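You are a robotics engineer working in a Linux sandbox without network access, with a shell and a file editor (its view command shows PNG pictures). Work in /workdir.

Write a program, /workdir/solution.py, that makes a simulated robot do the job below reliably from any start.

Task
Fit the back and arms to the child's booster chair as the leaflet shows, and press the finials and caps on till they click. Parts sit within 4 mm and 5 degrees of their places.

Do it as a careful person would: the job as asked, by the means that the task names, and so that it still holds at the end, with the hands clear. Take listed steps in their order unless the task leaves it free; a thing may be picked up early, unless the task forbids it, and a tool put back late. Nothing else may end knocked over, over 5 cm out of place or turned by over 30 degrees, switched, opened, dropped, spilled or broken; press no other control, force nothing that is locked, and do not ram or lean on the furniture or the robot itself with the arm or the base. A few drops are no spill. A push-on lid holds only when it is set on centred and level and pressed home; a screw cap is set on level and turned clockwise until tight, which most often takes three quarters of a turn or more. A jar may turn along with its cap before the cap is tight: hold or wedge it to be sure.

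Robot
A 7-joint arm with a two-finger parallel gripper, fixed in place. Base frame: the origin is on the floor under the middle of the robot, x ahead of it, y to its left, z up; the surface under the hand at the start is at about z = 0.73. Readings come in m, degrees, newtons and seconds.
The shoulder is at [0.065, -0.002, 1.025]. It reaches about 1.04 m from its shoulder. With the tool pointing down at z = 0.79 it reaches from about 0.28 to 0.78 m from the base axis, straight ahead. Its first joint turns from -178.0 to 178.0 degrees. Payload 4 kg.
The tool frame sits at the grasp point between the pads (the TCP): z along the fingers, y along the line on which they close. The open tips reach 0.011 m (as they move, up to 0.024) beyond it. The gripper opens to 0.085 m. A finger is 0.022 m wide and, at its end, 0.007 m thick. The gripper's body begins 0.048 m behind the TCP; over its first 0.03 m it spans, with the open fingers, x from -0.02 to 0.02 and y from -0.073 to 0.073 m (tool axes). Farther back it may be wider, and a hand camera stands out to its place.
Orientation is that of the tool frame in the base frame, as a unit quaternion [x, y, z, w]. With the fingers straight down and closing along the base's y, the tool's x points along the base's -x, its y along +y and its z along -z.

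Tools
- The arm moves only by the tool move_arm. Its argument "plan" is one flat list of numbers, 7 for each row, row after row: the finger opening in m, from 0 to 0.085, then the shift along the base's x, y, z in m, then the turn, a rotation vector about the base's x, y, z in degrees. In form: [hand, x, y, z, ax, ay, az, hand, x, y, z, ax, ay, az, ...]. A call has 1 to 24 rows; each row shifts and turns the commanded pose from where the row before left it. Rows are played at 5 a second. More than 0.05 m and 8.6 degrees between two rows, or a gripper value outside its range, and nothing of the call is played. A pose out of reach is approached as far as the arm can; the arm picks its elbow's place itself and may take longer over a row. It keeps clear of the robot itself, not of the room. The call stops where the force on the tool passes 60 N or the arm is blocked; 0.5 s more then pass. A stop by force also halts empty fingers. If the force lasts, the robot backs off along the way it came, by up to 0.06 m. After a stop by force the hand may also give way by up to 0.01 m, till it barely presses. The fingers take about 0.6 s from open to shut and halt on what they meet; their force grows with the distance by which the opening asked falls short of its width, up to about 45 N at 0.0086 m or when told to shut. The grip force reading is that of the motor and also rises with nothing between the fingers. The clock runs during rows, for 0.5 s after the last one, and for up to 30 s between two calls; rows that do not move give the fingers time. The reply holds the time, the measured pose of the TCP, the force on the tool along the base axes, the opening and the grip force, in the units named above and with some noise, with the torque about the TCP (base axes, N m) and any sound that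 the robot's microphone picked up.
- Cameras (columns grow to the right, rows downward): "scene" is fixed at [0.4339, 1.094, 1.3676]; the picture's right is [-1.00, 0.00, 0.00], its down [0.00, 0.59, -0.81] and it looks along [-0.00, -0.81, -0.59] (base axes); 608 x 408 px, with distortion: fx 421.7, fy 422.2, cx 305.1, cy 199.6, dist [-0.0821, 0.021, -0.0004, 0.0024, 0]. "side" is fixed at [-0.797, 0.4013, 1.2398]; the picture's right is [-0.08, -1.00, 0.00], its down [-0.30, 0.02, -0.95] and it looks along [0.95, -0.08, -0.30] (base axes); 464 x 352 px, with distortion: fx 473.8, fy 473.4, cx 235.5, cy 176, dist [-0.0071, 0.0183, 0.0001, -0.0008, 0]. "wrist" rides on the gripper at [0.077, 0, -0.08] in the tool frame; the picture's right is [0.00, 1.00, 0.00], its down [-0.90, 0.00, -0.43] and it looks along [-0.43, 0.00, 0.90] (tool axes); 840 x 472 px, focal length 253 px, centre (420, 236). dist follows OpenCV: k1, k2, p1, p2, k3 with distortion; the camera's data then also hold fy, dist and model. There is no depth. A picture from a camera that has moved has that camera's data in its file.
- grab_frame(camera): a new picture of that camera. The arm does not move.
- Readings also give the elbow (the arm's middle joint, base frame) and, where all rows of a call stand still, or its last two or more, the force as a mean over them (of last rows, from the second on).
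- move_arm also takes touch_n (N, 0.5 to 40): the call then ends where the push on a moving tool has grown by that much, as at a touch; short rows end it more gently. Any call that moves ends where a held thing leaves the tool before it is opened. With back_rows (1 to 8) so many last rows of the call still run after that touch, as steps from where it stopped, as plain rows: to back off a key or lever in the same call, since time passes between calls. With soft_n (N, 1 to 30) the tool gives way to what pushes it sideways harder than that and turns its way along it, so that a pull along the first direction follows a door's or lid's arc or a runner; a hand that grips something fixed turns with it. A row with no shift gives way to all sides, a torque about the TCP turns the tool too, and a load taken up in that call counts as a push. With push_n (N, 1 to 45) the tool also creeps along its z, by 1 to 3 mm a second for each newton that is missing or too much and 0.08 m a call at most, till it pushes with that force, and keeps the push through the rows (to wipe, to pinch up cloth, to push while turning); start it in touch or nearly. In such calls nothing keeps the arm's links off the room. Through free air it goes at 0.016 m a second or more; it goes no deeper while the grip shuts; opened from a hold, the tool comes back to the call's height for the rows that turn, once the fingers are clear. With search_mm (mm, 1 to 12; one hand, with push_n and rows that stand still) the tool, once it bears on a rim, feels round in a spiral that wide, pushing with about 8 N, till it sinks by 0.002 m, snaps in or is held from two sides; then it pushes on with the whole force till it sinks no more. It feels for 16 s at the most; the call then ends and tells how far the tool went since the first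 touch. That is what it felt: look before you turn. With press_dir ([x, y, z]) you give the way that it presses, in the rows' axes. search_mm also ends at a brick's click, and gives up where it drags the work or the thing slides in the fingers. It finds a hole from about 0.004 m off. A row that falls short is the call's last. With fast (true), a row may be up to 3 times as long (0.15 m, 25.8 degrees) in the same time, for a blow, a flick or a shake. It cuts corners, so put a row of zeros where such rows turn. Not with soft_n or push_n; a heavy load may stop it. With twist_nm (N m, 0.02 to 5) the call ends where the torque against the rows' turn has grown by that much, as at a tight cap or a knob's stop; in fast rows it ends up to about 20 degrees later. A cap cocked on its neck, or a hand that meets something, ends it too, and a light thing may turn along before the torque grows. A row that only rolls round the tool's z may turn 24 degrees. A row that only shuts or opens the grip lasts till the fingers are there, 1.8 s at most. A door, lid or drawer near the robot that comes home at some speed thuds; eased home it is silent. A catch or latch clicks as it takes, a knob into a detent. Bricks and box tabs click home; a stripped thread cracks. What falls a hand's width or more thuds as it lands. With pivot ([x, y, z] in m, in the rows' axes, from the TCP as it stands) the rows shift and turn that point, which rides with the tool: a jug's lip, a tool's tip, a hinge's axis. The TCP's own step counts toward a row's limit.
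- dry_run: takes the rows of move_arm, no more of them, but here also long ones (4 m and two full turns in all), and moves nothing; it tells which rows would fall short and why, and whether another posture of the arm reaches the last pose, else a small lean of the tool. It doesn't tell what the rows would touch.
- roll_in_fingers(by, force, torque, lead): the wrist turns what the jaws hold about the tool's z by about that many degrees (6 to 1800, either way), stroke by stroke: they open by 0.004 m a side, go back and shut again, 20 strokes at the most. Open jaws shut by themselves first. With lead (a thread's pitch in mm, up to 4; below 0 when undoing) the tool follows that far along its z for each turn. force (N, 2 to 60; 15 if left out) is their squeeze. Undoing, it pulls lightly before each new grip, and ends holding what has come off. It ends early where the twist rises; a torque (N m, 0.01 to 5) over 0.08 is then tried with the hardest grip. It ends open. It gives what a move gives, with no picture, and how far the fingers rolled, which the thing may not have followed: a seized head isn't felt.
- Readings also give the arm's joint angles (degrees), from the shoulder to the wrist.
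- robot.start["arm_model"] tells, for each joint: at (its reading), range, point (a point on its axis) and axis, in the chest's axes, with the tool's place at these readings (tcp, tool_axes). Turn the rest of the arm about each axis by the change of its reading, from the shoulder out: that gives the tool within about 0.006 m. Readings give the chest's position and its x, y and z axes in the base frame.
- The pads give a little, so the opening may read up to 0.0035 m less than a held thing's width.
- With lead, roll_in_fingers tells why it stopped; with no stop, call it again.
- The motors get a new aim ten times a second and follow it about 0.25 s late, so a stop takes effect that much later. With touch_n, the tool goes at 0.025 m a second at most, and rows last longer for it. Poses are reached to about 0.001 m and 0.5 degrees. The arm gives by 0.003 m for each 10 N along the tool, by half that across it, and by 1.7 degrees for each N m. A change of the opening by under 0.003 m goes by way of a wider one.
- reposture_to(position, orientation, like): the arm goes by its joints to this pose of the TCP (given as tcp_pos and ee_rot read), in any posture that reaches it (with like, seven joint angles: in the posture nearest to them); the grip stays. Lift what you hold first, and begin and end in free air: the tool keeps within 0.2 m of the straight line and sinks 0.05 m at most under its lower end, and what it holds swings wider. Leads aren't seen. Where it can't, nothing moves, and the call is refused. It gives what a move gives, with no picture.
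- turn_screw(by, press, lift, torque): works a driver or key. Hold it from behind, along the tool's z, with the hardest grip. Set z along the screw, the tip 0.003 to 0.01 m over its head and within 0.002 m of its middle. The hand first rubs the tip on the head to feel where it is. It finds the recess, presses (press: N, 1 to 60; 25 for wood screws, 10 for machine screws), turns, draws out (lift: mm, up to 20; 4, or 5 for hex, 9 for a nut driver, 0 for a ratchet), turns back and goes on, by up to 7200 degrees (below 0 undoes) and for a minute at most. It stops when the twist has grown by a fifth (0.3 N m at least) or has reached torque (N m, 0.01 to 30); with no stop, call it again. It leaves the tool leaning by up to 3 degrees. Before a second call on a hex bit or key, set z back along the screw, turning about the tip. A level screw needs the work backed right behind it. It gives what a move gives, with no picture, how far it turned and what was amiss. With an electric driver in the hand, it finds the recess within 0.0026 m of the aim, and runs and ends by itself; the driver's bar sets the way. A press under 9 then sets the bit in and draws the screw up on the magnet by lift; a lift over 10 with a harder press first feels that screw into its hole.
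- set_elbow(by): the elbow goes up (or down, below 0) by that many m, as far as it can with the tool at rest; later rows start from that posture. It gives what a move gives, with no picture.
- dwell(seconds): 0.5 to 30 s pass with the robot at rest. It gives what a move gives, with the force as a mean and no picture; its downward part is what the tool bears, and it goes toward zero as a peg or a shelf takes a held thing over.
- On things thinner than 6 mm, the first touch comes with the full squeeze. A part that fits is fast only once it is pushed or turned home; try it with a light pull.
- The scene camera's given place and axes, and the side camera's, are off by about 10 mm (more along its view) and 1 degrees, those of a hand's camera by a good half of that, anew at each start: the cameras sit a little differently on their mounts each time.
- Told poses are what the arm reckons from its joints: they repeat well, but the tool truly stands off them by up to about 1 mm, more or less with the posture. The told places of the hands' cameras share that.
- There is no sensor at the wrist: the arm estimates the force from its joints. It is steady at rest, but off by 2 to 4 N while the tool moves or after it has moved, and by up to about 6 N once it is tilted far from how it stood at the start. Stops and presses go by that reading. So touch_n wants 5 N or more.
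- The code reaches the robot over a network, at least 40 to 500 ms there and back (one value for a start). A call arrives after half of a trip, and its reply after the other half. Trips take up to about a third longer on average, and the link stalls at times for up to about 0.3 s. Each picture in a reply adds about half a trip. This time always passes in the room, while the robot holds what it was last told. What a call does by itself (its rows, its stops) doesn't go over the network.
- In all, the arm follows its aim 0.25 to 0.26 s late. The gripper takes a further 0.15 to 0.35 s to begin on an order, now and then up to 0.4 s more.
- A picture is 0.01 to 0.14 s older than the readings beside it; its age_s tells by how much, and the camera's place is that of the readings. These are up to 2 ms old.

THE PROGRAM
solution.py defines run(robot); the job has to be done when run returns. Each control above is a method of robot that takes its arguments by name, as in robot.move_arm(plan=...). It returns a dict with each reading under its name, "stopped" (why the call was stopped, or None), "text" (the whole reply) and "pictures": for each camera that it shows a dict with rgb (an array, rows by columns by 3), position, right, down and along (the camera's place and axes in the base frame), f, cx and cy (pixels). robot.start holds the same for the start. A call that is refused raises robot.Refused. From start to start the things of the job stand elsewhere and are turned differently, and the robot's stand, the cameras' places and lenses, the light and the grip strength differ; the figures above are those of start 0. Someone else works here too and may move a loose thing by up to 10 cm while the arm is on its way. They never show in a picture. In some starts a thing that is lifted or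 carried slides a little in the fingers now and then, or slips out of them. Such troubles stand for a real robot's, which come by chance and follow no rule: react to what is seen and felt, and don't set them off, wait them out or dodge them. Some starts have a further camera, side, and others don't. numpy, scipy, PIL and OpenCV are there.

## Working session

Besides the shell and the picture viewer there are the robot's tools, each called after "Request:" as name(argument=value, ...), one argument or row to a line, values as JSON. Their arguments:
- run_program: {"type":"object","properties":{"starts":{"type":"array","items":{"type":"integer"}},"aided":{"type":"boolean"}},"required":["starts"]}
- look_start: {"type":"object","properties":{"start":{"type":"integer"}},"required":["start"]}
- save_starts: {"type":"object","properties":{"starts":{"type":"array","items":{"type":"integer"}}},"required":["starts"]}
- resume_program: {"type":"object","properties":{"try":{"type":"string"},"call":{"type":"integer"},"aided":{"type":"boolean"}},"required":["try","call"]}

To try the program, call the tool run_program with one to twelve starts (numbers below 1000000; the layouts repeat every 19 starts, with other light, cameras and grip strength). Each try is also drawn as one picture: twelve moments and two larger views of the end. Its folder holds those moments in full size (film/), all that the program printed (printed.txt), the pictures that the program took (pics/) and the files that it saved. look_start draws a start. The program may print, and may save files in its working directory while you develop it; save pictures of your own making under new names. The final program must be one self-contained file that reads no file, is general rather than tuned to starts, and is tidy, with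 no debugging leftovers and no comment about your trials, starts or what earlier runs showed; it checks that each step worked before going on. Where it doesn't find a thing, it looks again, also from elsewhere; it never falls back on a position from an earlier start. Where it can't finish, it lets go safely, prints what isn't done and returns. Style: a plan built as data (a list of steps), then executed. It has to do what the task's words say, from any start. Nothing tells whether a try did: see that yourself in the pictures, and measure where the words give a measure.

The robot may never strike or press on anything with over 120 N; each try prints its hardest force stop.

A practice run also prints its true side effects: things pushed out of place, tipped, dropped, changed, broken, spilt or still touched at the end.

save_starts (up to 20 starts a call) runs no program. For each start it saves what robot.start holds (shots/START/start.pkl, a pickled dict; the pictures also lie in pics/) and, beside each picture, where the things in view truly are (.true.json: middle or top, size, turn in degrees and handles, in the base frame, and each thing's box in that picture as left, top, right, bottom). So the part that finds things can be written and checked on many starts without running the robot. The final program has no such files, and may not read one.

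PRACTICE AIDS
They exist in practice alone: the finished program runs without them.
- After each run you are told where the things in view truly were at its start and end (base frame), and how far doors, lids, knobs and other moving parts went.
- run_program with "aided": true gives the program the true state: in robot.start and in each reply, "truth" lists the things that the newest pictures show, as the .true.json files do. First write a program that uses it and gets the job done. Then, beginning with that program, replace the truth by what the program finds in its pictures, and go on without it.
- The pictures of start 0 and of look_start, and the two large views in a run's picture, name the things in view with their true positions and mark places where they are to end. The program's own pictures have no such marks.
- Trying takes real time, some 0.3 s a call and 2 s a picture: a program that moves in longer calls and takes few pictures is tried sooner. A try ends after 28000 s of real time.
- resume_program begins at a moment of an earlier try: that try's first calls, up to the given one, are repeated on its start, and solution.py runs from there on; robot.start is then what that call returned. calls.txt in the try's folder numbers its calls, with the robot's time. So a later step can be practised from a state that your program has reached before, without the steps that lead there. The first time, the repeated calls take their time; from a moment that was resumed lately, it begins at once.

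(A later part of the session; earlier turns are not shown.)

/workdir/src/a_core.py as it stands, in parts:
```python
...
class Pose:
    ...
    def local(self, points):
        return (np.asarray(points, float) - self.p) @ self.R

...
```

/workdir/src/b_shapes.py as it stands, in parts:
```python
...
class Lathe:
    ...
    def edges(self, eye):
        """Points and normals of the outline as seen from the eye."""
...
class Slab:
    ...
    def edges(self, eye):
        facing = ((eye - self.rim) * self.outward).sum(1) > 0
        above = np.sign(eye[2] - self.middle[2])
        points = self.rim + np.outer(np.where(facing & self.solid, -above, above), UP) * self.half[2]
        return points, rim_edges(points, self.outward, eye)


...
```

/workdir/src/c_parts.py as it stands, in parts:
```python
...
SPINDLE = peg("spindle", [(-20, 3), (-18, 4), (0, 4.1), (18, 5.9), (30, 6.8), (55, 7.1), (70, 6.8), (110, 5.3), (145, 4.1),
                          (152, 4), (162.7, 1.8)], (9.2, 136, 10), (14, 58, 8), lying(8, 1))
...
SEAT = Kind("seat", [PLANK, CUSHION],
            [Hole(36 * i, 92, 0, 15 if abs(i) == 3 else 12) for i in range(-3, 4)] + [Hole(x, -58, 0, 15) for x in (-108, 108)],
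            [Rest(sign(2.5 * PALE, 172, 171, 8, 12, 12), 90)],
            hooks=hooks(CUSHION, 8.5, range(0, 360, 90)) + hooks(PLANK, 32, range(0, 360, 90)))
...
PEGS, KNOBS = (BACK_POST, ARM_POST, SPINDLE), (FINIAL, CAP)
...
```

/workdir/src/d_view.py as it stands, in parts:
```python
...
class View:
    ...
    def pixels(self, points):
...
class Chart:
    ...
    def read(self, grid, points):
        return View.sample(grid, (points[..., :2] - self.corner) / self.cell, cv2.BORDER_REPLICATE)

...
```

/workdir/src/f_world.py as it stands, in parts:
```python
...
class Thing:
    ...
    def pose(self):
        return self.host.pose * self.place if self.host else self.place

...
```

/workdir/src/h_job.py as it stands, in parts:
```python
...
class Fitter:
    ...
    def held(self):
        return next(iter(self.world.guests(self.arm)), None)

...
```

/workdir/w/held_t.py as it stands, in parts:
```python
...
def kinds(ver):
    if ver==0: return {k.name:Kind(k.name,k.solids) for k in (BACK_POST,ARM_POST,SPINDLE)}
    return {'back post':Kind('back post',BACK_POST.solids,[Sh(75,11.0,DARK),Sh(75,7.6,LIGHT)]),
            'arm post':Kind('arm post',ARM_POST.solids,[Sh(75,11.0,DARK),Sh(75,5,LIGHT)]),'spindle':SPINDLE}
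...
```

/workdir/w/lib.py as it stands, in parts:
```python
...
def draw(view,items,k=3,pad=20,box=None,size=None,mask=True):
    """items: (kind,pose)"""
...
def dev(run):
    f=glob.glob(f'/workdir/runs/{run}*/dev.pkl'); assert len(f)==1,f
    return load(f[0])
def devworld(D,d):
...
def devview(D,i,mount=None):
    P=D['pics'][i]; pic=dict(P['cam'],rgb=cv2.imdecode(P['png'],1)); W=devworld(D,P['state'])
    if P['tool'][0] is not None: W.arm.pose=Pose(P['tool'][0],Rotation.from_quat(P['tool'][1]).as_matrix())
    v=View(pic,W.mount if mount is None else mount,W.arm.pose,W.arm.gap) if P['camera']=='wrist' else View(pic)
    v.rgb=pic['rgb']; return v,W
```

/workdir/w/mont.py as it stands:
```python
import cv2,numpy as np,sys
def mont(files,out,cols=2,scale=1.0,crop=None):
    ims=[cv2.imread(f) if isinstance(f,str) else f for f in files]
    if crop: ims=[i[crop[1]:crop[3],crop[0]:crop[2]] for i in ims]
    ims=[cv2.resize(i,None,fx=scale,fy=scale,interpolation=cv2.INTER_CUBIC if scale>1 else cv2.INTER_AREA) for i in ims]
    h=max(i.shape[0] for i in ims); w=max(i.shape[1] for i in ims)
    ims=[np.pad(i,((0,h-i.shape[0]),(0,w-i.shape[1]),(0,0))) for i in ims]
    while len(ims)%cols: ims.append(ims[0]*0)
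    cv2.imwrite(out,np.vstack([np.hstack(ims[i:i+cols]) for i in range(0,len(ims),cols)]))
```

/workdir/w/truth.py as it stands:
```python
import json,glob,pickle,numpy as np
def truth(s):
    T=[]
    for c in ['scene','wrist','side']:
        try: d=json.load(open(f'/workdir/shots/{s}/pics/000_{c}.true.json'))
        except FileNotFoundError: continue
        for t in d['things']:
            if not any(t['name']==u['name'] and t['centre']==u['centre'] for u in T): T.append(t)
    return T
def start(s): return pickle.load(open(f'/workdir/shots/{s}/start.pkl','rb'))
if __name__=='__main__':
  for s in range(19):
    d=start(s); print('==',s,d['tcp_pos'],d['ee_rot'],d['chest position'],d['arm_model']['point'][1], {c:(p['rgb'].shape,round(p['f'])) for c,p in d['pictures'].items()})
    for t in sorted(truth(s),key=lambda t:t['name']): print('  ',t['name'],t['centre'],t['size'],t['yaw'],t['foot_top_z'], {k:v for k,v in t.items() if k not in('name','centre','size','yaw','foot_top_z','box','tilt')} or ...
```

Request:
run_program(
  starts=[2,9,5,12,42,54,58,60],
  aided=true,
)

```text
start 2: the program ran to its end; ended at 332 s after 207 calls; force stops 0; side effects: none; picture: runs/021_start2/film.png
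truly, at the start (base frame, m): booster chair seat middle [0.34, 0.482, 0.759], turned -45.0 degrees; chair back post middle [0.574, 0.41, 0.844], turned -44.0 degrees; chair back post middle [0.54, 0.443, 0.844], turned -44.0 degrees; chair arm post middle [0.435, 0.266, 0.795], turned -44.0 degrees; chair arm post middle [0.401, 0.3, 0.795], turned -44.0 degrees; chair spindle middle [0.539, 0.374, 0.826], turned -44.0 degrees; chair spindle middle [0.505, 0.407, 0.826], turned -44.0 degrees; chair spindle middle [0.505, 0.338, 0.826], turned -44.0 degrees; chair spindle middle [0.47, 0.371, 0.826], turned -44.0 degrees; chair spindle middle [0.47, 0.302, 0.826], turned -44.0 degrees; chair armrest middle [0.325, 0.713, 0.736], turned -52.0 degrees; chair armrest middle [0.255, 0.757, 0.736], turned -47.0 degrees; red crest rail middle [0.596, 0.294, 0.747], turned 59.0 degrees; red chair finial middle [0.192, 0.58, 0.741], turned 86.0 degrees; red chair finial middle [0.277, 0.279, 0.741], turned -107.0 degrees; dark armrest cap middle [0.434, 0.638, 0.738], turned -125.0 degrees
truly, at the end (base frame, m): booster chair seat middle [0.34, 0.482, 0.759], turned -45.0 degrees; chair back post middle [0.482, 0.47, 0.864], turned -31.0 degrees; chair back post middle [0.329, 0.623, 0.864], turned 4.0 degrees; chair arm post middle [0.223, 0.517, 0.815], turned -2.0 degrees; chair arm post middle [0.176, 0.567, 0.76], turned -167.0 degrees; chair spindle middle [0.54, 0.374, 0.826], turned -44.0 degrees; chair spindle middle [0.505, 0.407, 0.826], turned -44.0 degrees; chair spindle middle [0.505, 0.338, 0.826], turned -44.0 degrees; chair spindle middle [0.47, 0.371, 0.826], turned -44.0 degrees; chair spindle middle [0.471, 0.301, 0.826], turned -44.0 degrees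; chair armrest middle [0.325, 0.713, 0.736], turned -52.0 degrees; chair armrest middle [0.255, 0.757, 0.736], turned -47.0 degrees; red crest rail middle [0.596, 0.294, 0.747], turned 59.0 degrees; red chair finial middle [0.192, 0.58, 0.741], turned 86.0 degrees; red chair finial middle [0.277, 0.279, 0.741], turned -107.0 degrees; dark armrest cap middle [0.434, 0.638, 0.738], turned -125.0 degrees
Trying to fit the arm post at -108 mm: the part slipped out of the fingers.
Trying to fit the arm post at 108 mm: no arm post was found.
Trying to fit the arm post at 108 mm: no arm post was found.
Trying to fit the arm post at 108 mm: no arm post was found.
failed at step 6 331.8 Trouble('no arm post was found')

start 9: the program ran to its end; ended at 413 s after 240 calls; force stops 0; side effects: none; picture: runs/021_start9/film.png
truly, at the start (base frame, m): booster chair seat middle [0.415, 0.397, 0.759], turned -43.0 degrees; chair back post middle [0.627, 0.268, 0.844], turned -45.0 degrees; chair back post middle [0.594, 0.302, 0.844], turned -45.0 degrees; chair arm post middle [0.485, 0.127, 0.795], turned -45.0 degrees; chair arm post middle [0.451, 0.162, 0.795], turned -45.0 degrees; chair spindle middle [0.592, 0.233, 0.826], turned -45.0 degrees; chair spindle middle [0.558, 0.267, 0.826], turned -45.0 degrees; chair spindle middle [0.556, 0.198, 0.826], turned -45.0 degrees; chair spindle middle [0.522, 0.232, 0.826], turned -45.0 degrees; chair spindle middle [0.521, 0.162, 0.826], turned -45.0 degrees; chair armrest middle [0.376, 0.621, 0.736], turned -54.0 degrees; chair armrest middle [0.238, 0.607, 0.736], turned -47.0 degrees; red crest rail middle [0.712, 0.219, 0.747], turned 41.0 degrees; red chair finial middle [0.122, 0.454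, 0.741], turned 143.0 degrees; red chair finial middle [0.596, 0.463, 0.741], turned -124.0 degrees; dark armrest cap middle [0.211, 0.485, 0.738], turned 87.0 degrees
truly, at the end (base frame, m): booster chair seat middle [0.415, 0.397, 0.759], turned -43.0 degrees; chair back post middle [0.399, 0.538, 0.864], turned 16.0 degrees; chair back post middle [0.557, 0.39, 0.864], turned -43.0 degrees; chair arm post middle [0.297, 0.429, 0.815], turned 3.0 degrees; chair arm post middle [0.454, 0.281, 0.815], turned -44.0 degrees; chair spindle middle [0.426, 0.514, 0.846], turned -103.0 degrees; chair spindle middle [0.478, 0.464, 0.846], turned -29.0 degrees; chair spindle middle [0.531, 0.415, 0.846], turned 62.0 degrees; chair spindle middle [0.452, 0.489, 0.846], turned 32.0 degrees; chair spindle middle [0.505, 0.44, 0.846], turned -72.0 degrees; chair armrest middle [0.501, 0.33, 0.857], turned -43.0 degrees; chair armrest middle [0.344, 0.479, 0.857], turned -43.0 degrees; red crest rail middle [0.478, 0.465, 0.943], turned 137.0 degrees; red chair finial middle [0.399, 0.538, 0.971], turned 134.0 degrees; red chair finial middle [0.597, 0.402, 0.741], turned 172.0 degrees; dark armrest cap middle [0.211, 0.485, 0.738], turned 87.0 degrees
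Trying to fit the finial at 108 mm: the part slipped out of the fingers.
Trying to fit the finial at 108 mm: there is no way to take the finial.
Trying to fit the finial at 108 mm: there is no way to take the finial.
failed at step 16 412.7 Trouble('there is no way to take the finial')

start 5: the program ran to its end; ended at 551 s after 324 calls; force stops 0; side effects: none; picture: runs/021_start5/film.png
truly, at the start (base frame, m): booster chair seat middle [0.459, 0.592, 0.759], turned -124.0 degrees; chair back post middle [0.633, 0.449, 0.844], turned -42.0 degrees; chair back post middle [0.598, 0.481, 0.844], turned -42.0 degrees; chair arm post middle [0.5, 0.299, 0.795], turned -42.0 degrees; chair arm post middle [0.464, 0.331, 0.795], turned -42.0 degrees; chair spindle middle [0.6, 0.411, 0.826], turned -42.0 degrees; chair spindle middle [0.564, 0.443, 0.826], turned -42.0 degrees; chair spindle middle [0.567, 0.374, 0.826], turned -42.0 degrees; chair spindle middle [0.531, 0.406, 0.826], turned -42.0 degrees; chair spindle middle [0.533, 0.337, 0.826], turned -42.0 degrees; chair armrest middle [0.148, 0.675, 0.736], turned 77.0 degrees; chair armrest middle [0.305, 0.774, 0.736], turned -62.0 degrees; red crest rail middle [0.685, 0.383, 0.747], turned -144.0 degrees; red chair finial middle [0.283, 0.444, 0.741], turned -151.0 degrees; red chair finial middle [0.404, 0.297, 0.741], turned 108.0 degrees; dark armrest cap middle [0.232, 0.488, 0.738], turned -164.0 degrees
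truly, at the end (base frame, m): booster chair seat middle [0.373, 0.458, 0.759], turned -123.0 degrees; chair back post middle [0.391, 0.318, 0.864], turned -33.0 degrees; chair back post middle [0.509, 0.498, 0.864], turned -19.0 degrees; chair arm post middle [0.383, 0.581, 0.815], turned -19.0 degrees; chair arm post middle [0.265, 0.4, 0.815], turned -20.0 degrees; chair spindle middle [0.435, 0.411, 0.783], turned -31.0 degrees; chair spindle middle [0.489, 0.468, 0.846], turned -48.0 degrees; chair spindle middle [0.469, 0.438, 0.846], turned -33.0 degrees; chair spindle middle [0.43, 0.378, 0.846], turned -46.0 degrees; chair spindle middle [0.45, 0.408, 0.846], turned -34.0 degrees; chair armrest middle [0.322, 0.362, 0.857], turned -123.0 degrees; chair armrest middle [0.441, 0.543, 0.857], turned -123.0 degrees; red crest rail middle [0.45, 0.408, 0.943], turned -123.0 degrees; red chair finial middle [0.509, 0.498, 0.971], turned -171.0 degrees; red chair finial middle [0.391, 0.318, 0.971], turned 88.0 degrees; dark armrest cap middle [0.383, 0.581, 0.872], turned 176.0 degrees
finished 550.9

start 12: the program ran to its end; ended at 189 s after 113 calls; force stops 0; side effects: booster back post1 is still touched; picture: runs/021_start12/film.png
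truly, at the start (base frame, m): booster chair seat middle [0.431, 0.424, 0.759], turned -121.0 degrees; chair back post middle [0.662, 0.314, 0.844], turned -44.0 degrees; chair back post middle [0.627, 0.347, 0.844], turned -44.0 degrees; chair arm post middle [0.523, 0.17, 0.795], turned -44.0 degrees; chair arm post middle [0.488, 0.203, 0.795], turned -44.0 degrees; chair spindle middle [0.627, 0.278, 0.826], turned -44.0 degrees; chair spindle middle [0.593, 0.311, 0.826], turned -44.0 degrees; chair spindle middle [0.592, 0.242, 0.826], turned -44.0 degrees; chair spindle middle [0.558, 0.275, 0.826], turned -44.0 degrees; chair spindle middle [0.558, 0.206, 0.826], turned -44.0 degrees; chair armrest middle [0.656, 0.509, 0.736], turned -122.0 degrees; chair armrest middle [0.384, 0.662, 0.736], turned 151.0 degrees; red crest rail middle [0.689, 0.253, 0.747], turned -141.0 degrees; red chair finial middle [0.189, 0.517, 0.741], turned -54.0 degrees; red chair finial middle [0.203, 0.443, 0.741], turned -40.0 degrees; dark armrest cap middle [0.358, 0.237, 0.738], turned 51.0 degrees
truly, at the end (base frame, m): booster chair seat middle [0.399, 0.37, 0.759], turned -121.0 degrees; chair back post middle [0.662, 0.314, 0.844], turned -44.0 degrees; chair back post middle [0.539, 0.413, 0.888], turned -12.0 degrees; chair arm post middle [0.523, 0.17, 0.795], turned -44.0 degrees; chair arm post middle [0.488, 0.203, 0.795], turned -44.0 degrees; chair spindle middle [0.627, 0.278, 0.826], turned -44.0 degrees; chair spindle middle [0.593, 0.311, 0.826], turned -44.0 degrees; chair spindle middle [0.592, 0.242, 0.826], turned -44.0 degrees; chair spindle middle [0.558, 0.275, 0.826], turned -44.0 degrees; chair spindle middle [0.558, 0.206, 0.826], turned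 -44.0 degrees; chair armrest middle [0.616, 0.452, 0.736], turned -122.0 degrees; chair armrest middle [0.384, 0.662, 0.736], turned 151.0 degrees; red crest rail middle [0.689, 0.253, 0.747], turned -141.0 degrees; red chair finial middle [0.189, 0.517, 0.741], turned -54.0 degrees; red chair finial middle [0.203, 0.443, 0.741], turned -40.0 degrees; dark armrest cap middle [0.27, 0.488, 0.738], turned 88.0 degrees
Trying to fit the back post at -108 mm: the back post does not go into its place.
failed at step 3 189.2 Trouble('the hand is not free')

start 42: the program ran to its end; ended at 347 s after 192 calls; force stops 0; side effects: booster arm1 is still touched; picture: runs/021_start42/film.png
truly, at the start (base frame, m): booster chair seat middle [0.411, 0.411, 0.759], turned -45.0 degrees; chair back post middle [0.652, 0.309, 0.844], turned -47.0 degrees; chair back post middle [0.62, 0.345, 0.844], turned -47.0 degrees; chair arm post middle [0.505, 0.174, 0.795], turned -47.0 degrees; chair arm post middle [0.473, 0.209, 0.795], turned -47.0 degrees; chair spindle middle [0.616, 0.275, 0.826], turned -47.0 degrees; chair spindle middle [0.583, 0.311, 0.826], turned -47.0 degrees; chair spindle middle [0.579, 0.241, 0.826], turned -47.0 degrees; chair spindle middle [0.546, 0.277, 0.826], turned -47.0 degrees; chair spindle middle [0.542, 0.208, 0.826], turned -47.0 degrees; chair armrest middle [0.565, 0.491, 0.736], turned -134.0 degrees; chair armrest middle [0.355, 0.65, 0.736], turned -75.0 degrees; red crest rail middle [0.667, 0.235, 0.747], turned 39.0 degrees; red chair finial middle [0.234, 0.36, 0.741], turned 40.0 degrees; red chair finial middle [0.285, 0.526, 0.741], turned -48.0 degrees; dark armrest cap middle [0.263, 0.304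, 0.738], turned 91.0 degrees
truly, at the end (base frame, m): booster chair seat middle [0.369, 0.37, 0.759], turned -45.0 degrees; chair back post middle [0.51, 0.358, 0.864], turned -30.0 degrees; chair back post middle [0.359, 0.513, 0.864], turned 11.0 degrees; chair arm post middle [0.404, 0.253, 0.815], turned -46.0 degrees; chair arm post middle [0.251, 0.406, 0.815], turned -14.0 degrees; chair spindle middle [0.616, 0.275, 0.826], turned -47.0 degrees; chair spindle middle [0.583, 0.311, 0.826], turned -47.0 degrees; chair spindle middle [0.579, 0.242, 0.826], turned -47.0 degrees; chair spindle middle [0.546, 0.277, 0.826], turned -47.0 degrees; chair spindle middle [0.542, 0.208, 0.826], turned -47.0 degrees; chair armrest middle [0.565, 0.491, 0.736], turned -134.0 degrees; chair armrest middle [0.301, 0.457, 0.914], turned -45.0 degrees; red crest rail middle [0.667, 0.235, 0.747], turned 39.0 degrees; red chair finial middle [0.21, 0.507, 0.741], turned 53.0 degrees; red chair finial middle [0.285, 0.526, 0.741], turned -48.0 degrees; dark armrest cap middle [0.203, 0.465, 0.738], turned -169.0 degrees
Trying to lay the parts out within reach: the part slipped out of the fingers.
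Trying to fit the armrest at -108 mm: the armrest is not where it was.
Trying to fit the armrest at -108 mm: the part slipped out of the fingers.
Trying to fit the armrest at -108 mm: the seat is not where it was.
failed at step 7 346.4 Trouble('the seat is not where it was')

start 54: the program ran to its end; ended at 557 s after 330 calls; force stops 0; side effects: none; picture: runs/021_start54/film.png
truly, at the start (base frame, m): booster chair seat middle [0.506, 0.364, 0.759], turned -47.0 degrees; chair back post middle [0.725, 0.26, 0.844], turned -43.0 degrees; chair back post middle [0.69, 0.292, 0.844], turned -43.0 degrees; chair arm post middle [0.589, 0.113, 0.795], turned -43.0 degrees; chair arm post middle [0.553, 0.146, 0.795], turned -43.0 degrees; chair spindle middle [0.691, 0.223, 0.826], turned -43.0 degrees; chair spindle middle [0.656, 0.256, 0.826], turned -43.0 degrees; chair spindle middle [0.657, 0.186, 0.826], turned -43.0 degrees; chair spindle middle [0.621, 0.219, 0.826], turned -43.0 degrees; chair spindle middle [0.623, 0.15, 0.826], turned -43.0 degrees; chair armrest middle [0.528, 0.698, 0.736], turned -46.0 degrees; chair armrest middle [0.641, 0.537, 0.736], turned -148.0 degrees; red crest rail middle [0.711, 0.119, 0.747], turned -138.0 degrees; red chair finial middle [0.301, 0.508, 0.741], turned -84.0 degrees; red chair finial middle [0.363, 0.289, 0.741], turned -1.0 degrees; dark armrest cap middle [0.468, 0.153, 0.738], turned -90.0 degrees
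truly, at the end (base frame, m): booster chair seat middle [0.49, 0.349, 0.759], turned -47.0 degrees; chair back post middle [0.63, 0.333, 0.864], turned -32.0 degrees; chair back post middle [0.483, 0.491, 0.864], turned -16.0 degrees; chair arm post middle [0.521, 0.231, 0.815], turned -31.0 degrees; chair arm post middle [0.374, 0.389, 0.815], turned -2.0 degrees; chair spindle middle [0.606, 0.359, 0.846], turned 58.0 degrees; chair spindle middle [0.508, 0.465, 0.846], turned -92.0 degrees; chair spindle middle [0.557, 0.412, 0.846], turned -17.0 degrees; chair spindle middle [0.532, 0.438, 0.846], turned 43.0 degrees; chair spindle middle [0.581, 0.386, 0.846], turned -77.0 degrees; chair armrest middle [0.423, 0.435, 0.857], turned -47.0 degrees; chair armrest middle [0.57, 0.277, 0.857], turned -47.0 degrees; red crest rail middle [0.557, 0.412, 0.943], turned -47.0 degrees; red chair finial middle [0.483, 0.491, 0.971], turned -101.0 degrees; red chair finial middle [0.63, 0.333, 0.971], turned 61.0 degrees; dark armrest cap middle [0.521, 0.231, 0.872], turned 28.0 degrees
finished 556.4

start 58: the program ran to its end; ended at 519 s after 276 calls; force stops 0; side effects: none; picture: runs/021_start58/film.png
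truly, at the start (base frame, m): booster chair seat middle [0.391, 0.461, 0.759], turned -136.0 degrees; chair back post middle [0.549, 0.321, 0.844], turned -37.0 degrees; chair back post middle [0.51, 0.35, 0.844], turned -37.0 degrees; chair arm post middle [0.429, 0.161, 0.795], turned -37.0 degrees; chair arm post middle [0.39, 0.19, 0.795], turned -37.0 degrees; chair spindle middle [0.519, 0.281, 0.826], turned -37.0 degrees; chair spindle middle [0.48, 0.31, 0.826], turned -37.0 degrees; chair spindle middle [0.489, 0.241, 0.826], turned -37.0 degrees; chair spindle middle [0.45, 0.27, 0.826], turned -37.0 degrees; chair spindle middle [0.459, 0.201, 0.826], turned -37.0 degrees; chair armrest middle [0.305, 0.717, 0.736], turned -48.0 degrees; chair armrest middle [0.142, 0.62, 0.736], turned 33.0 degrees; red crest rail middle [0.586, 0.223, 0.747], turned 46.0 degrees; red chair finial middle [0.265, 0.283, 0.741], turned -27.0 degrees; red chair finial middle [0.196, 0.418, 0.741], turned 69.0 degrees; dark armrest cap middle [0.25, 0.331, 0.738], turned -41.0 degrees
truly, at the end (base frame, m): booster chair seat middle [0.391, 0.461, 0.759], turned -136.0 degrees; chair back post middle [0.378, 0.319, 0.864], turned -32.0 degrees; chair back post middle [0.533, 0.47, 0.864], turned 43.0 degrees; chair arm post middle [0.429, 0.577, 0.815], turned 32.0 degrees; chair arm post middle [0.273, 0.427, 0.815], turned 0.0 degrees; chair spindle middle [0.403, 0.345, 0.846], turned -16.0 degrees; chair spindle middle [0.455, 0.394, 0.846], turned -32.0 degrees; chair spindle middle [0.507, 0.444, 0.846], turned -30.0 degrees; chair spindle middle [0.481, 0.419, 0.846], turned -30.0 degrees; chair spindle middle [0.429, 0.369, 0.846], turned -1.0 degrees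; chair armrest middle [0.321, 0.378, 0.857], turned -136.0 degrees; chair armrest middle [0.476, 0.528, 0.857], turned -136.0 degrees; red crest rail middle [0.455, 0.394, 0.943], turned 44.0 degrees; red chair finial middle [0.533, 0.47, 0.971], turned 151.0 degrees; red chair finial middle [0.378, 0.319, 0.971], turned 50.0 degrees; dark armrest cap middle [0.273, 0.427, 0.872], turned -131.0 degrees
finished 518.3

start 60: the program ran to its end; ended at 393 s after 228 calls; force stops 0; side effects: booster spindle1 is still touched; picture: runs/021_start60/film.png
truly, at the start (base frame, m): booster chair seat middle [0.488, 0.411, 0.759], turned -46.0 degrees; chair back post middle [0.673, 0.278, 0.844], turned -48.0 degrees; chair back post middle [0.641, 0.314, 0.844], turned -48.0 degrees; chair arm post middle [0.525, 0.144, 0.795], turned -48.0 degrees; chair arm post middle [0.492, 0.18, 0.795], turned -48.0 degrees; chair spindle middle [0.636, 0.245, 0.826], turned -48.0 degrees; chair spindle middle [0.604, 0.28, 0.826], turned -48.0 degrees; chair spindle middle [0.599, 0.211, 0.826], turned -48.0 degrees; chair spindle middle [0.567, 0.247, 0.826], turned -48.0 degrees; chair spindle middle [0.562, 0.178, 0.826], turned -48.0 degrees; chair armrest middle [0.246, 0.519, 0.736], turned 58.0 degrees; chair armrest middle [0.407, 0.65, 0.736], turned -25.0 degrees; red crest rail middle [0.736, 0.227, 0.747], turned 57.0 degrees; red chair finial middle [0.328, 0.321, 0.741], turned 69.0 degrees; red chair finial middle [0.414, 0.25, 0.741], turned -32.0 degrees; dark armrest cap middle [0.236, 0.374, 0.738], turned 167.0 degrees
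truly, at the end (base frame, m): booster chair seat middle [0.453, 0.377, 0.759], turned -47.0 degrees; chair back post middle [0.594, 0.362, 0.864], turned -58.0 degrees; chair back post middle [0.446, 0.519, 0.864], turned 13.0 degrees; chair arm post middle [0.485, 0.259, 0.815], turned -32.0 degrees; chair arm post middle [0.337, 0.416, 0.815], turned -16.0 degrees; chair spindle middle [0.636, 0.245, 0.826], turned -48.0 degrees; chair spindle middle [0.52, 0.428, 0.87], turned -35.0 degrees; chair spindle middle [0.599, 0.211, 0.826], turned -48.0 degrees; chair spindle middle [0.567, 0.247, 0.826], turned -48.0 degrees; chair spindle middle [0.562, 0.178, 0.826], turned -48.0 degrees; chair armrest middle [0.535, 0.306, 0.857], turned -47.0 degrees; chair armrest middle [0.386, 0.462, 0.857], turned -47.0 degrees; red crest rail middle [0.736, 0.227, 0.747], turned 57.0 degrees; red chair finial middle [0.24, 0.444, 0.741], turned 92.0 degrees; red chair finial middle [0.581, 0.101, 0.741], turned -67.0 degrees; dark armrest cap middle [0.236, 0.374, 0.738], turned 167.0 degrees
Trying to fit the spindle at 0 mm: the spindle does not go into its place.
failed at step 9 392.7 Trouble('the hand is not free')
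```

```bash
cd /workdir; cat w/misses.py; python3 w/misses.py 021; awk '/== lower/{c++} c>=1' runs/021_start12/dev.txt | grep -v PIC | cut -c1-190 | head -34
```

```text
import sys,glob,re,collections
for pat in sys.argv[1:]:
  for f in sorted(glob.glob(f'/workdir/runs/{pat}*/dev.txt')):
    out=[];inl=False
    for l in open(f):
        m=re.search(r'== fit \(state \d+\) (.*?) *$',l)
        if m: kind=m.group(1)
        if '== lower' in l: inl=True; out.append([kind,0,0]); continue
        if inl and ('== ' in l or '!!' in l):
            inl=False
            if '!!' in l: out[-1][2]='!'
        if inl and 'TOUCH' in l: out[-1][1]+=1
    txt=open(f).read()
    print(f.split('/')[-2],' '.join(f"{k.replace(' ','')[:5]}{n}{x or ''}" for k,n,x in out),'| thuds',txt.count('thud'),'| t',re.findall(r'\[ *\d+ +([\d.]+)\]',txt)[-1])
021_start12 backp16! | thuds 0 | t 189.2
021_start2 backp10 backp6 armpo3 | thuds 0 | t 331.8
021_start42 backp0 backp0 armpo0 armpo0 armre4! | thuds 1 | t 346.4
021_start5 backp0 backp0 armpo0 armpo1 armre0 armre0 spind1 spind1 spind1 spind0 spind2 crest0 finia0 finia0 cap0 cap1 | thuds 0 | t 550.9
021_start54 backp0 backp0 armpo0 armpo0 armre1 armre1 spind3 spind0 spind0 spind0 spind6 crest0 finia0 finia0 cap0 cap1 | thuds 0 | t 556.4
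021_start58 backp0 backp0 armpo1 armpo3 armre0 armre0 spind0 spind0 spind0 spind3 spind1 crest0 finia0 finia0 cap0 cap0 | thuds 0 | t 518.3
021_start60 backp0 backp0 armpo0 armpo0 armre0 armre11 spind16! | thuds 0 | t 392.7
021_start9 backp0 backp0 armpo0 armpo1 armre1 armre1 spind0 spind0 spind0 spind1 spind0 crest0 finia0 | thuds 0 | t 412.7
[ 63 129.6] == lower (state 15) 
[ 64 129.6]     fit chair  sup 0.70 n 223 [ 0.  -0.1  0.5 -0.  -0.  -0.3] lean 0.0
[ 64 129.6]     held back post sup 0.42 ends 0.65 n 67 pads [2.3 0.8 0.4] origin [ 2.8 -0.9  0.4] [0.7 0.2 0.1] lean 0.8 z 0.8152
[ 64 129.6]        true-held [-2.1  0.5 -0.6] tilt 1
[ 65 132.2]   move 7 {'touch_n': 8.0} [0.6228 0.9572] [41  3 10  1] F [1.8, -0.2, 0.7] T [0.02, 0.25, -0.01] gap 14.8
[ 66 132.2]     fit chair  sup 0.66 n 230 [-0.1  0.   0.3 -0.   0.   0.1] lean 0.0
[ 66 132.2]     held back post sup 0.45 ends 0.34 n 65 pads [-0.2 -0.3 -0. ] origin [-0.9  0.8 -0.1] [-0.4 -0.3 -0.1] lean 0.6 z 0.7985
[ 66 132.2]        true-held [-2.2  0.2 -0.4] tilt 0
[ 67 134.7]   move 9 {'touch_n': 8.0} [0.6235 0.9548] [41  3 10  0] F [0.4, -1.0, 1.1] T [0.18, 0.03, -0.11] gap 14.8 stopped in row 6: TOUCH; the commanded pose now lies on the row's line, 
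[ 68 135.5]   move 1  [0.6234 0.9592] [41  3 10  0] F [1.5, 0.9, -0.4] T [0.0, 0.17, -0.23] gap 14.8
[ 69 135.5]     fit chair  sup 0.63 n 229 [-0.   0.1  0.4 -0.   0.  -0.1] lean 0.0
[ 69 135.5]     held back post sup 0.41 ends 0.35 n 64 pads [-1.1  0.2 -0.2] origin [-1.9  1.  -0.3] [-0.3 -0.3 -0. ] lean 0.4 z 0.8005
[ 69 135.5]        true-held [-1.5  0.7 -0.3] tilt 1
[ 70 138.0]   move 9 {'touch_n': 8.0} [0.6259 0.9548] [41  3 10  0] F [2.8, -1.1, -0.2] T [0.21, 0.27, -0.04] gap 14.8 stopped in row 6: TOUCH; the commanded pose now lies on the row's line,
[ 71 138.9]   move 1  [0.6252 0.9589] [41  3 10  0] F [1.3, -0.1, -0.1] T [0.18, 0.13, -0.11] gap 14.8
[ 72 138.9]     fit chair  sup 0.66 n 225 [-0.2  0.2  0.2 -0.   0.  -0. ] lean 0.0
[ 72 138.9]     held back post sup 0.40 ends 0.32 n 62 pads [-1.   0.  -0.2] origin [-2.1  0.1 -0.4] [-0.  -0.4  0. ] lean 0.5 z 0.8002
[ 72 138.9]        true-held [-0.1  0.5  0.7] tilt 2
[ 73 141.4]   move 9 {'touch_n': 8.0} [0.624  0.9547] [41  3 11  0] F [2.1, 1.3, 1.6] T [-0.1, 0.3, -0.08] gap 14.8 stopped in row 6: TOUCH; the commanded pose now lies on the row's line, as
[ 74 142.2]   move 1  [0.6243 0.9583] [41  3 11  0] F [0.9, 0.4, 0.1] T [0.09, 0.07, -0.18] gap 14.8
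[ 75 142.2]     fit chair  sup 0.72 n 227 [ 0.2 -0.3  0.2 -0.   0.   0.1] lean 0.0
[ 75 142.2]     held back post sup 0.33 ends 0.29 n 68 pads [-0.3 -0.2 -0.1] origin [ 1.2 -0.4  0.2] [0.  0.6 0. ] lean 0.6 z 0.7996
[ 75 142.2]        true-held [-2.2  0.8 -0.3] tilt 2
[ 76 144.9]   move 10 {'touch_n': 8.0} [0.629  0.9543] [41  3 10  0] F [2.0, -1.0, 1.8] T [0.12, 0.17, 0.05] gap 14.8 stopped in row 7: TOUCH; the commanded pose now lies on the row's line, 
[ 77 145.8]   move 1  [0.6277 0.9578] [41  3 10  0] F [1.4, -0.6, 0.7] T [0.21, 0.09, 0.01] gap 14.8
[ 78 145.8]     fit chair  sup 0.67 n 218 [-0.1 -0.1  0.4 -0.   0.  -0.1] lean 0.0
[ 78 145.8]     held back post sup 0.31 ends 0.34 n 68 pads [-0.3 -0.2 -0.1] origin [-0.9 -0.4 -0.2] [ 0.1 -0.3  0. ] lean 0.5 z 0.7991
[ 78 145.8]        true-held [-1.2  0.8 -0.6] tilt 4
[ 79 148.2]   move 9 {'touch_n': 8.0} [0.6258 0.9544] [41  3 11  0] F [0.4, -0.6, 0.6] T [0.23, -0.18, -0.03] gap 14.8 stopped in row 6: TOUCH; the commanded pose now lies on the row's line,
[ 80 149.1]   move 1  [0.625  0.9588] [41  3 10  0] F [3.4, 0.0, -1.8] T [0.15, 0.42, -0.1] gap 14.8
[ 81 149.1]     fit chair  sup 0.71 n 221 [ 0.2  0.   0.3 -0.   0.   0.1] lean 0.0
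[ 81 149.1]     held back post sup 0.49 ends 0.53 n 47 pads [ 1.3 -0.6  0.1] origin [-22.2   0.4  -6.4] [-0.4 -9.7 -0.1] lean 9.7 z 0.8024
[ 81 149.1]        true-held [5.6 0.9 2.7] tilt 4
[ 82 152.5]   move 14 {'touch_n': 8.0} [0.6237 0.9534] [41  3 20  0] F [1.1, -0.4, 0.4] T [-0.07, 0.19, 0.03] gap 14.8 stopped in row 11: TOUCH; the commanded pose now lies on the row's line
```

```bash
cd /workdir/w; cat > held_v.py <<'E'
from lib import *
def pics_after(run,word,nth=0):
    L=open(glob.glob(f'/workdir/runs/{run}/dev.txt')[0]).read().splitlines(); idx=[i for i,l in enumerate(L) if '== '+word in l][nth]; out=[]
    for l in L[idx+1:]:
        if '== ' in l or '!!' in l: break
        if 'PIC' in l: out.append(int(l.split('PIC')[1].split()[0]))
    return out
if __name__=='__main__':
    ims=[]
    for run,nth,ks in (('021_start12',0,(0,1)),('021_start2',0,(0,1)),('021_start60',6,(0,1))):
        D=dev(run); P=pics_after(run,'lower',nth)
        for k in ks:
            v,W=devview(D,P[k]); _,W2=devview(D,P[k]+1); h=W.held; h.place=W2.held.place
            box=(340,200,500,420)
            a=cv2.resize(v.rgb[box[1]:box[3],box[0]:box[2],::-1],None,fx=2,fy=2,interpolation=cv2.INTER_CUBIC)
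            ims.append(np.vstack([a,draw(v,[(h.kind,h.pose),(SEAT,W.seat.pose)],k=2,box=box,mask=False)]))
    cv2.imwrite('o.png',np.hstack(ims))
E
python3 held_v.py
```

```text
(no output)
```

View /workdir/w/o.png

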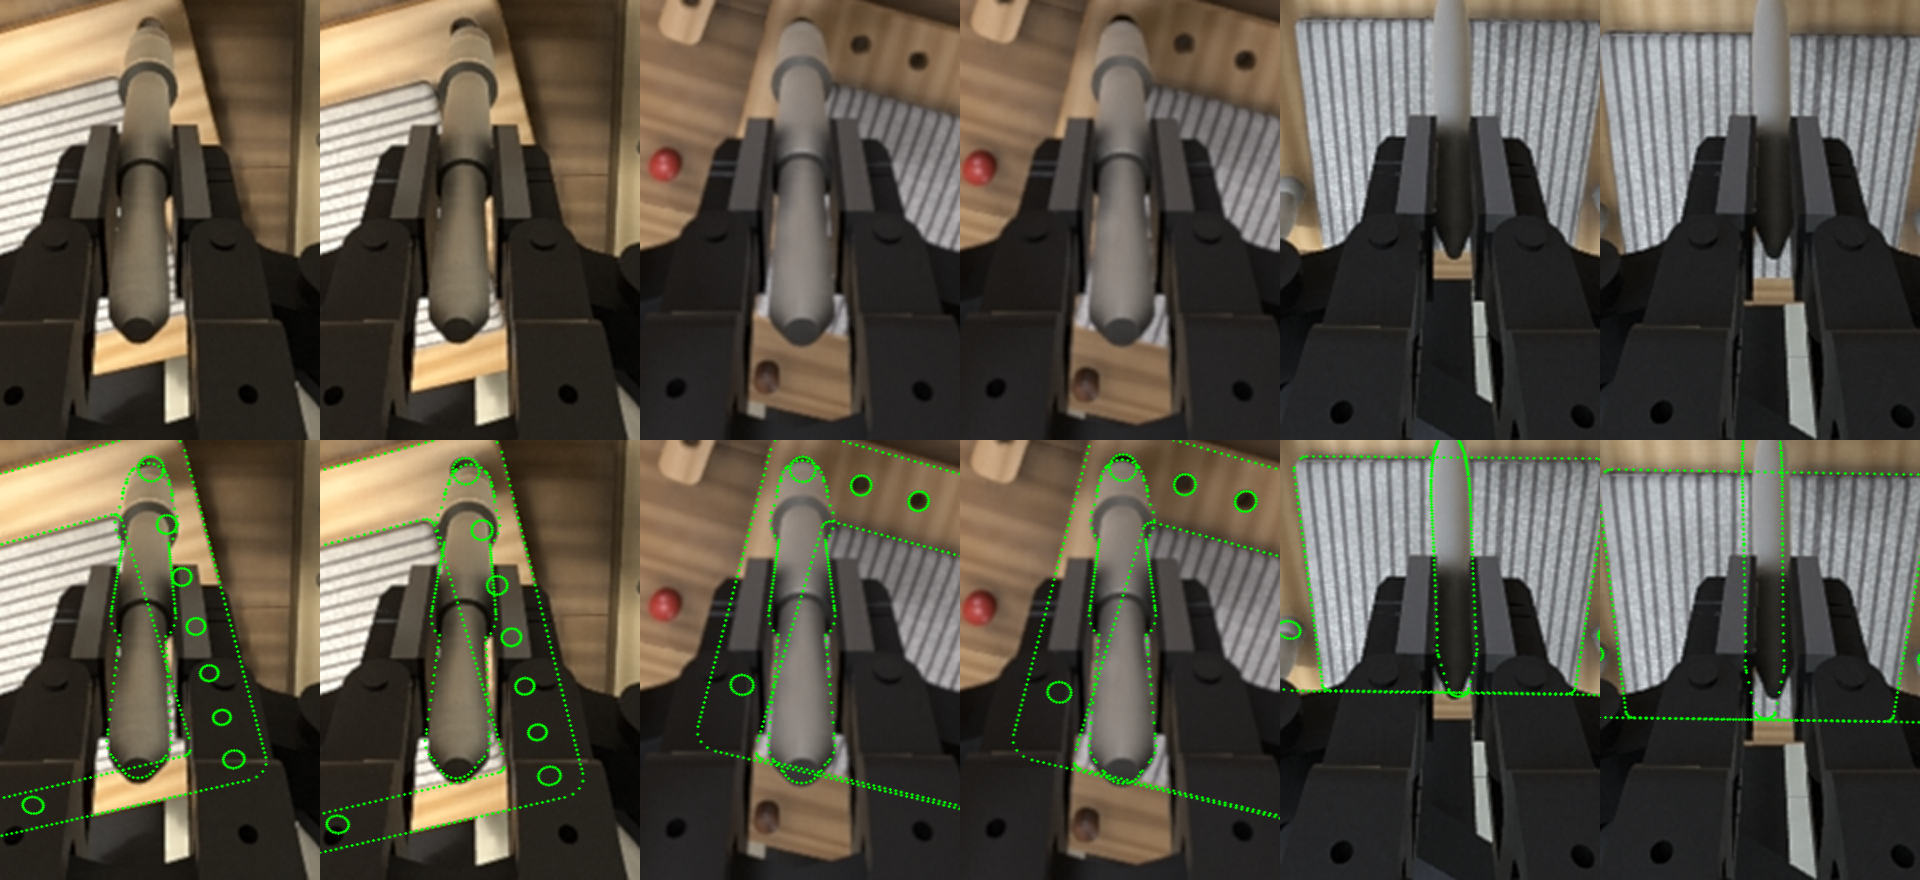

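```bash
cd /workdir/w; cat > t.py <<'E'
from held_v import *
D=dev('021_start12'); P=pics_after('021_start12','lower',0)
for k in P[:3]:
    v,W=devview(D,k); _,W2=devview(D,k+1); h=W.held; 
    e0=v.pixels(h.pose(h.kind.edges(h.pose.local(v.pose.p))[0])); h.place=W2.held.place
    e=v.pixels(h.pose(h.kind.edges(h.pose.local(v.pose.p))[0]))
    print(e0.min(0),e0.max(0),e.min(0),e.max(0))
    for u in D['pics'][k]['truth']:
        if 'back post' in u['name'] and u['centre'][2]>0.86: print(u)
print([u for u in D['pics'][k]['truth'] if 'seat' in u['name']])
E
python3 t.py
```

```text
[388.79044461 213.80124382] [428.4265102  374.39020859] [392.92425579 211.08608629] [428.46926835 368.4848464 ]
{'name': 'chair back post', 'centre': [0.533, 0.414, 0.904], 'size': [0.023, 0.023, 0.217], 'yaw': -14.0, 'tilt': 1, 'foot_top_z': [0.795, 1.012]}
[394.27163878 210.88793266] [429.06812733 368.82887457] [392.11061553 211.79030094] [429.32675944 368.63959812]
{'name': 'chair back post', 'centre': [0.532, 0.411, 0.887], 'size': [0.023, 0.023, 0.217], 'yaw': -13.0, 'tilt': 0, 'foot_top_z': [0.778, 0.995]}
[391.96720397 211.98144726] [428.80078378 369.15240795] [391.97472249 213.84735502] [429.55722484 371.30804098]
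{'name': 'chair back post', 'centre': [0.532, 0.411, 0.889], 'size': [0.023, 0.023, 0.217], 'yaw': -13.0, 'tilt': 1, 'foot_top_z': [0.78, 0.997]}
[{'name': 'booster chair seat', 'centre': [0.399, 0.37, 0.759], 'size': [0.26, 0.23, 0.058], 'yaw': -121.0, 'tilt': 0, 'foot_top_z': [0.73, 0.788]}]
```

```bash
cd /workdir/w; cat > t.py <<'E'
from held_v import *
rows=[]
for run in ('021_start12','021_start2','021_start60','021_start54','021_start58','021_start5'):
    D=dev(run); ims=[]
    L=[s for s in D['states'] if s['name']=='lower']; kinds=[devworld(D,s).held.kind for s in L]
    sel=[kinds.index(k) for k in PEGS if k in kinds]+[i for i,k in enumerate(kinds) if k is SPINDLE][-1:]
    for nth in sel:
        P=pics_after(run,'lower',nth)
        for k in (P+P)[:3]:
            v,W=devview(D,k); h=W.held; c=v.pixels(h.pose([0,0,-0.012])).astype(int) if k==P[0] else c
            a=cv2.resize(v.rgb[c[1]-20:c[1]+24,c[0]-19:c[0]+20,::-1],None,fx=4,fy=4,interpolation=cv2.INTER_CUBIC); ims.append(a)
    ims+=[ims[0]*0]*(12-len(ims)); rows.append(np.hstack(ims))
cv2.imwrite('o.png',np.vstack(rows))
E
python3 t.py
```

```text
Traceback (most recent call last):
  File "/workdir/w/t.py", line 4, in <module>
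    D=dev(run); ims=[]
  File "/workdir/w/lib.py", line 44, in dev
    f=glob.glob(f'/workdir/runs/{run}*/dev.pkl'); assert len(f)==1,f
                                                         ^^^^^^^^^
AssertionError: ['/workdir/runs/021_start5/dev.pkl', '/workdir/runs/021_start58/dev.pkl', '/workdir/runs/021_start54/dev.pkl']
```

View /workdir/w/o.png

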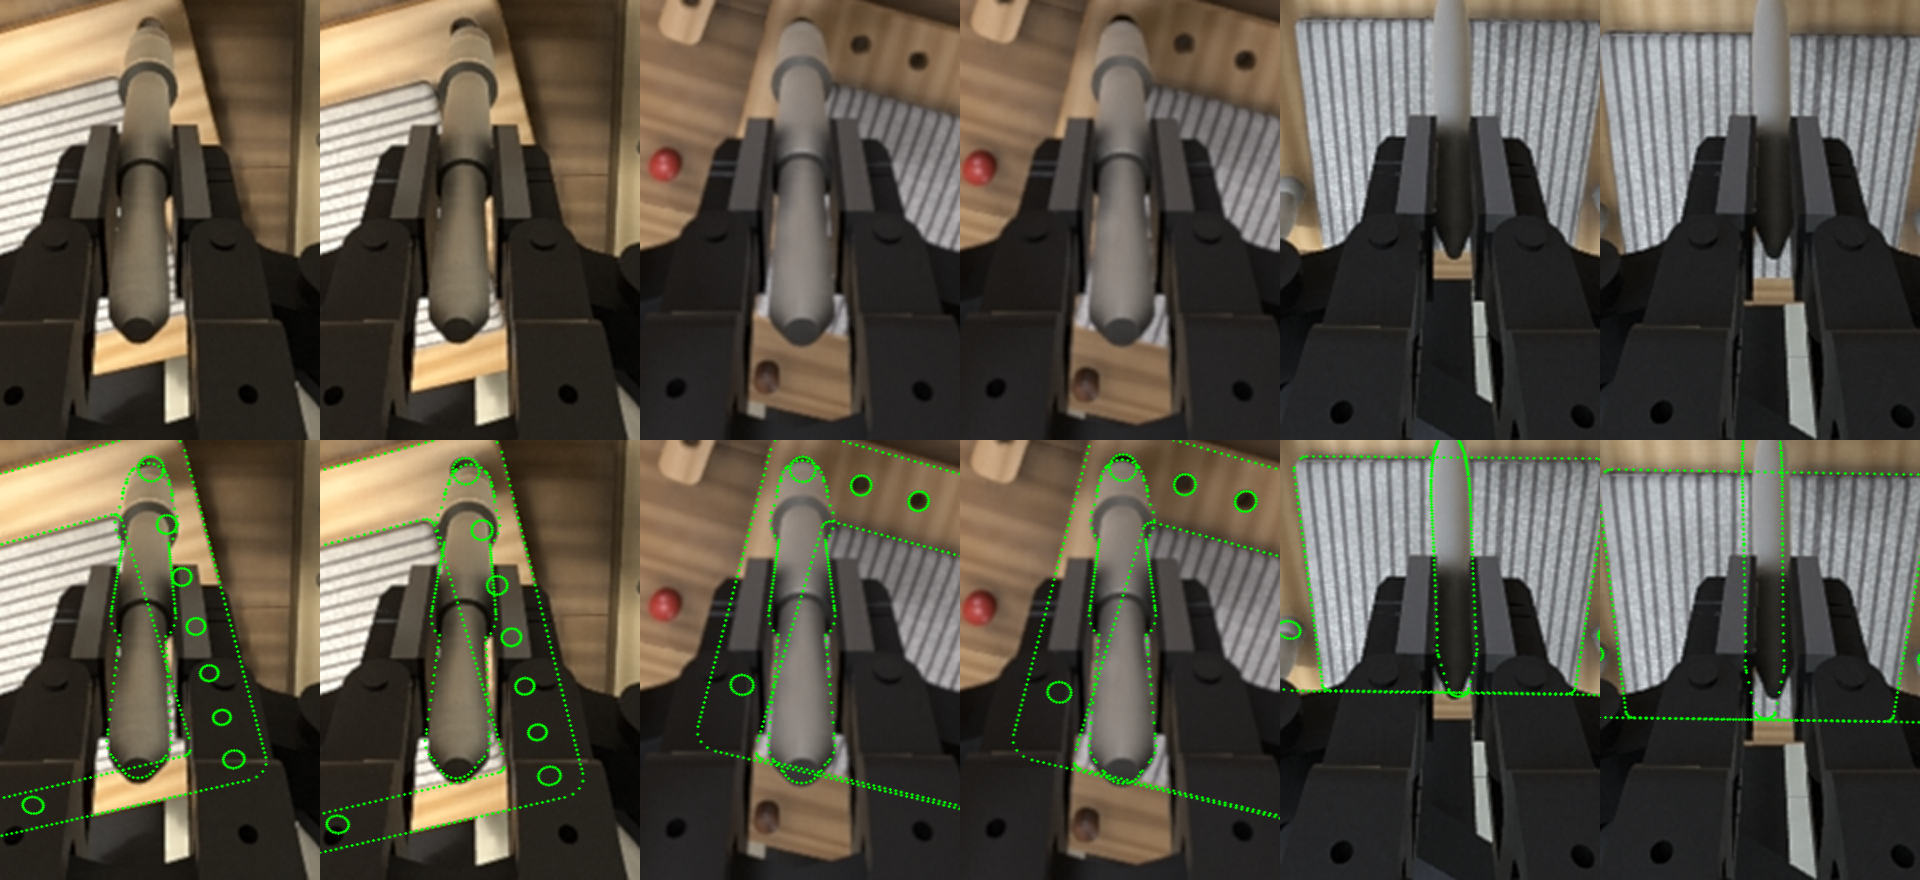

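```bash
cd /workdir/w; sed -i "s#f=glob.glob(f'/workdir/runs/{run}\*/dev.pkl')#f=glob.glob(f'/workdir/runs/{run}/dev.pkl')#" lib.py; python3 t.py && echo ok
```

```text
ok
```

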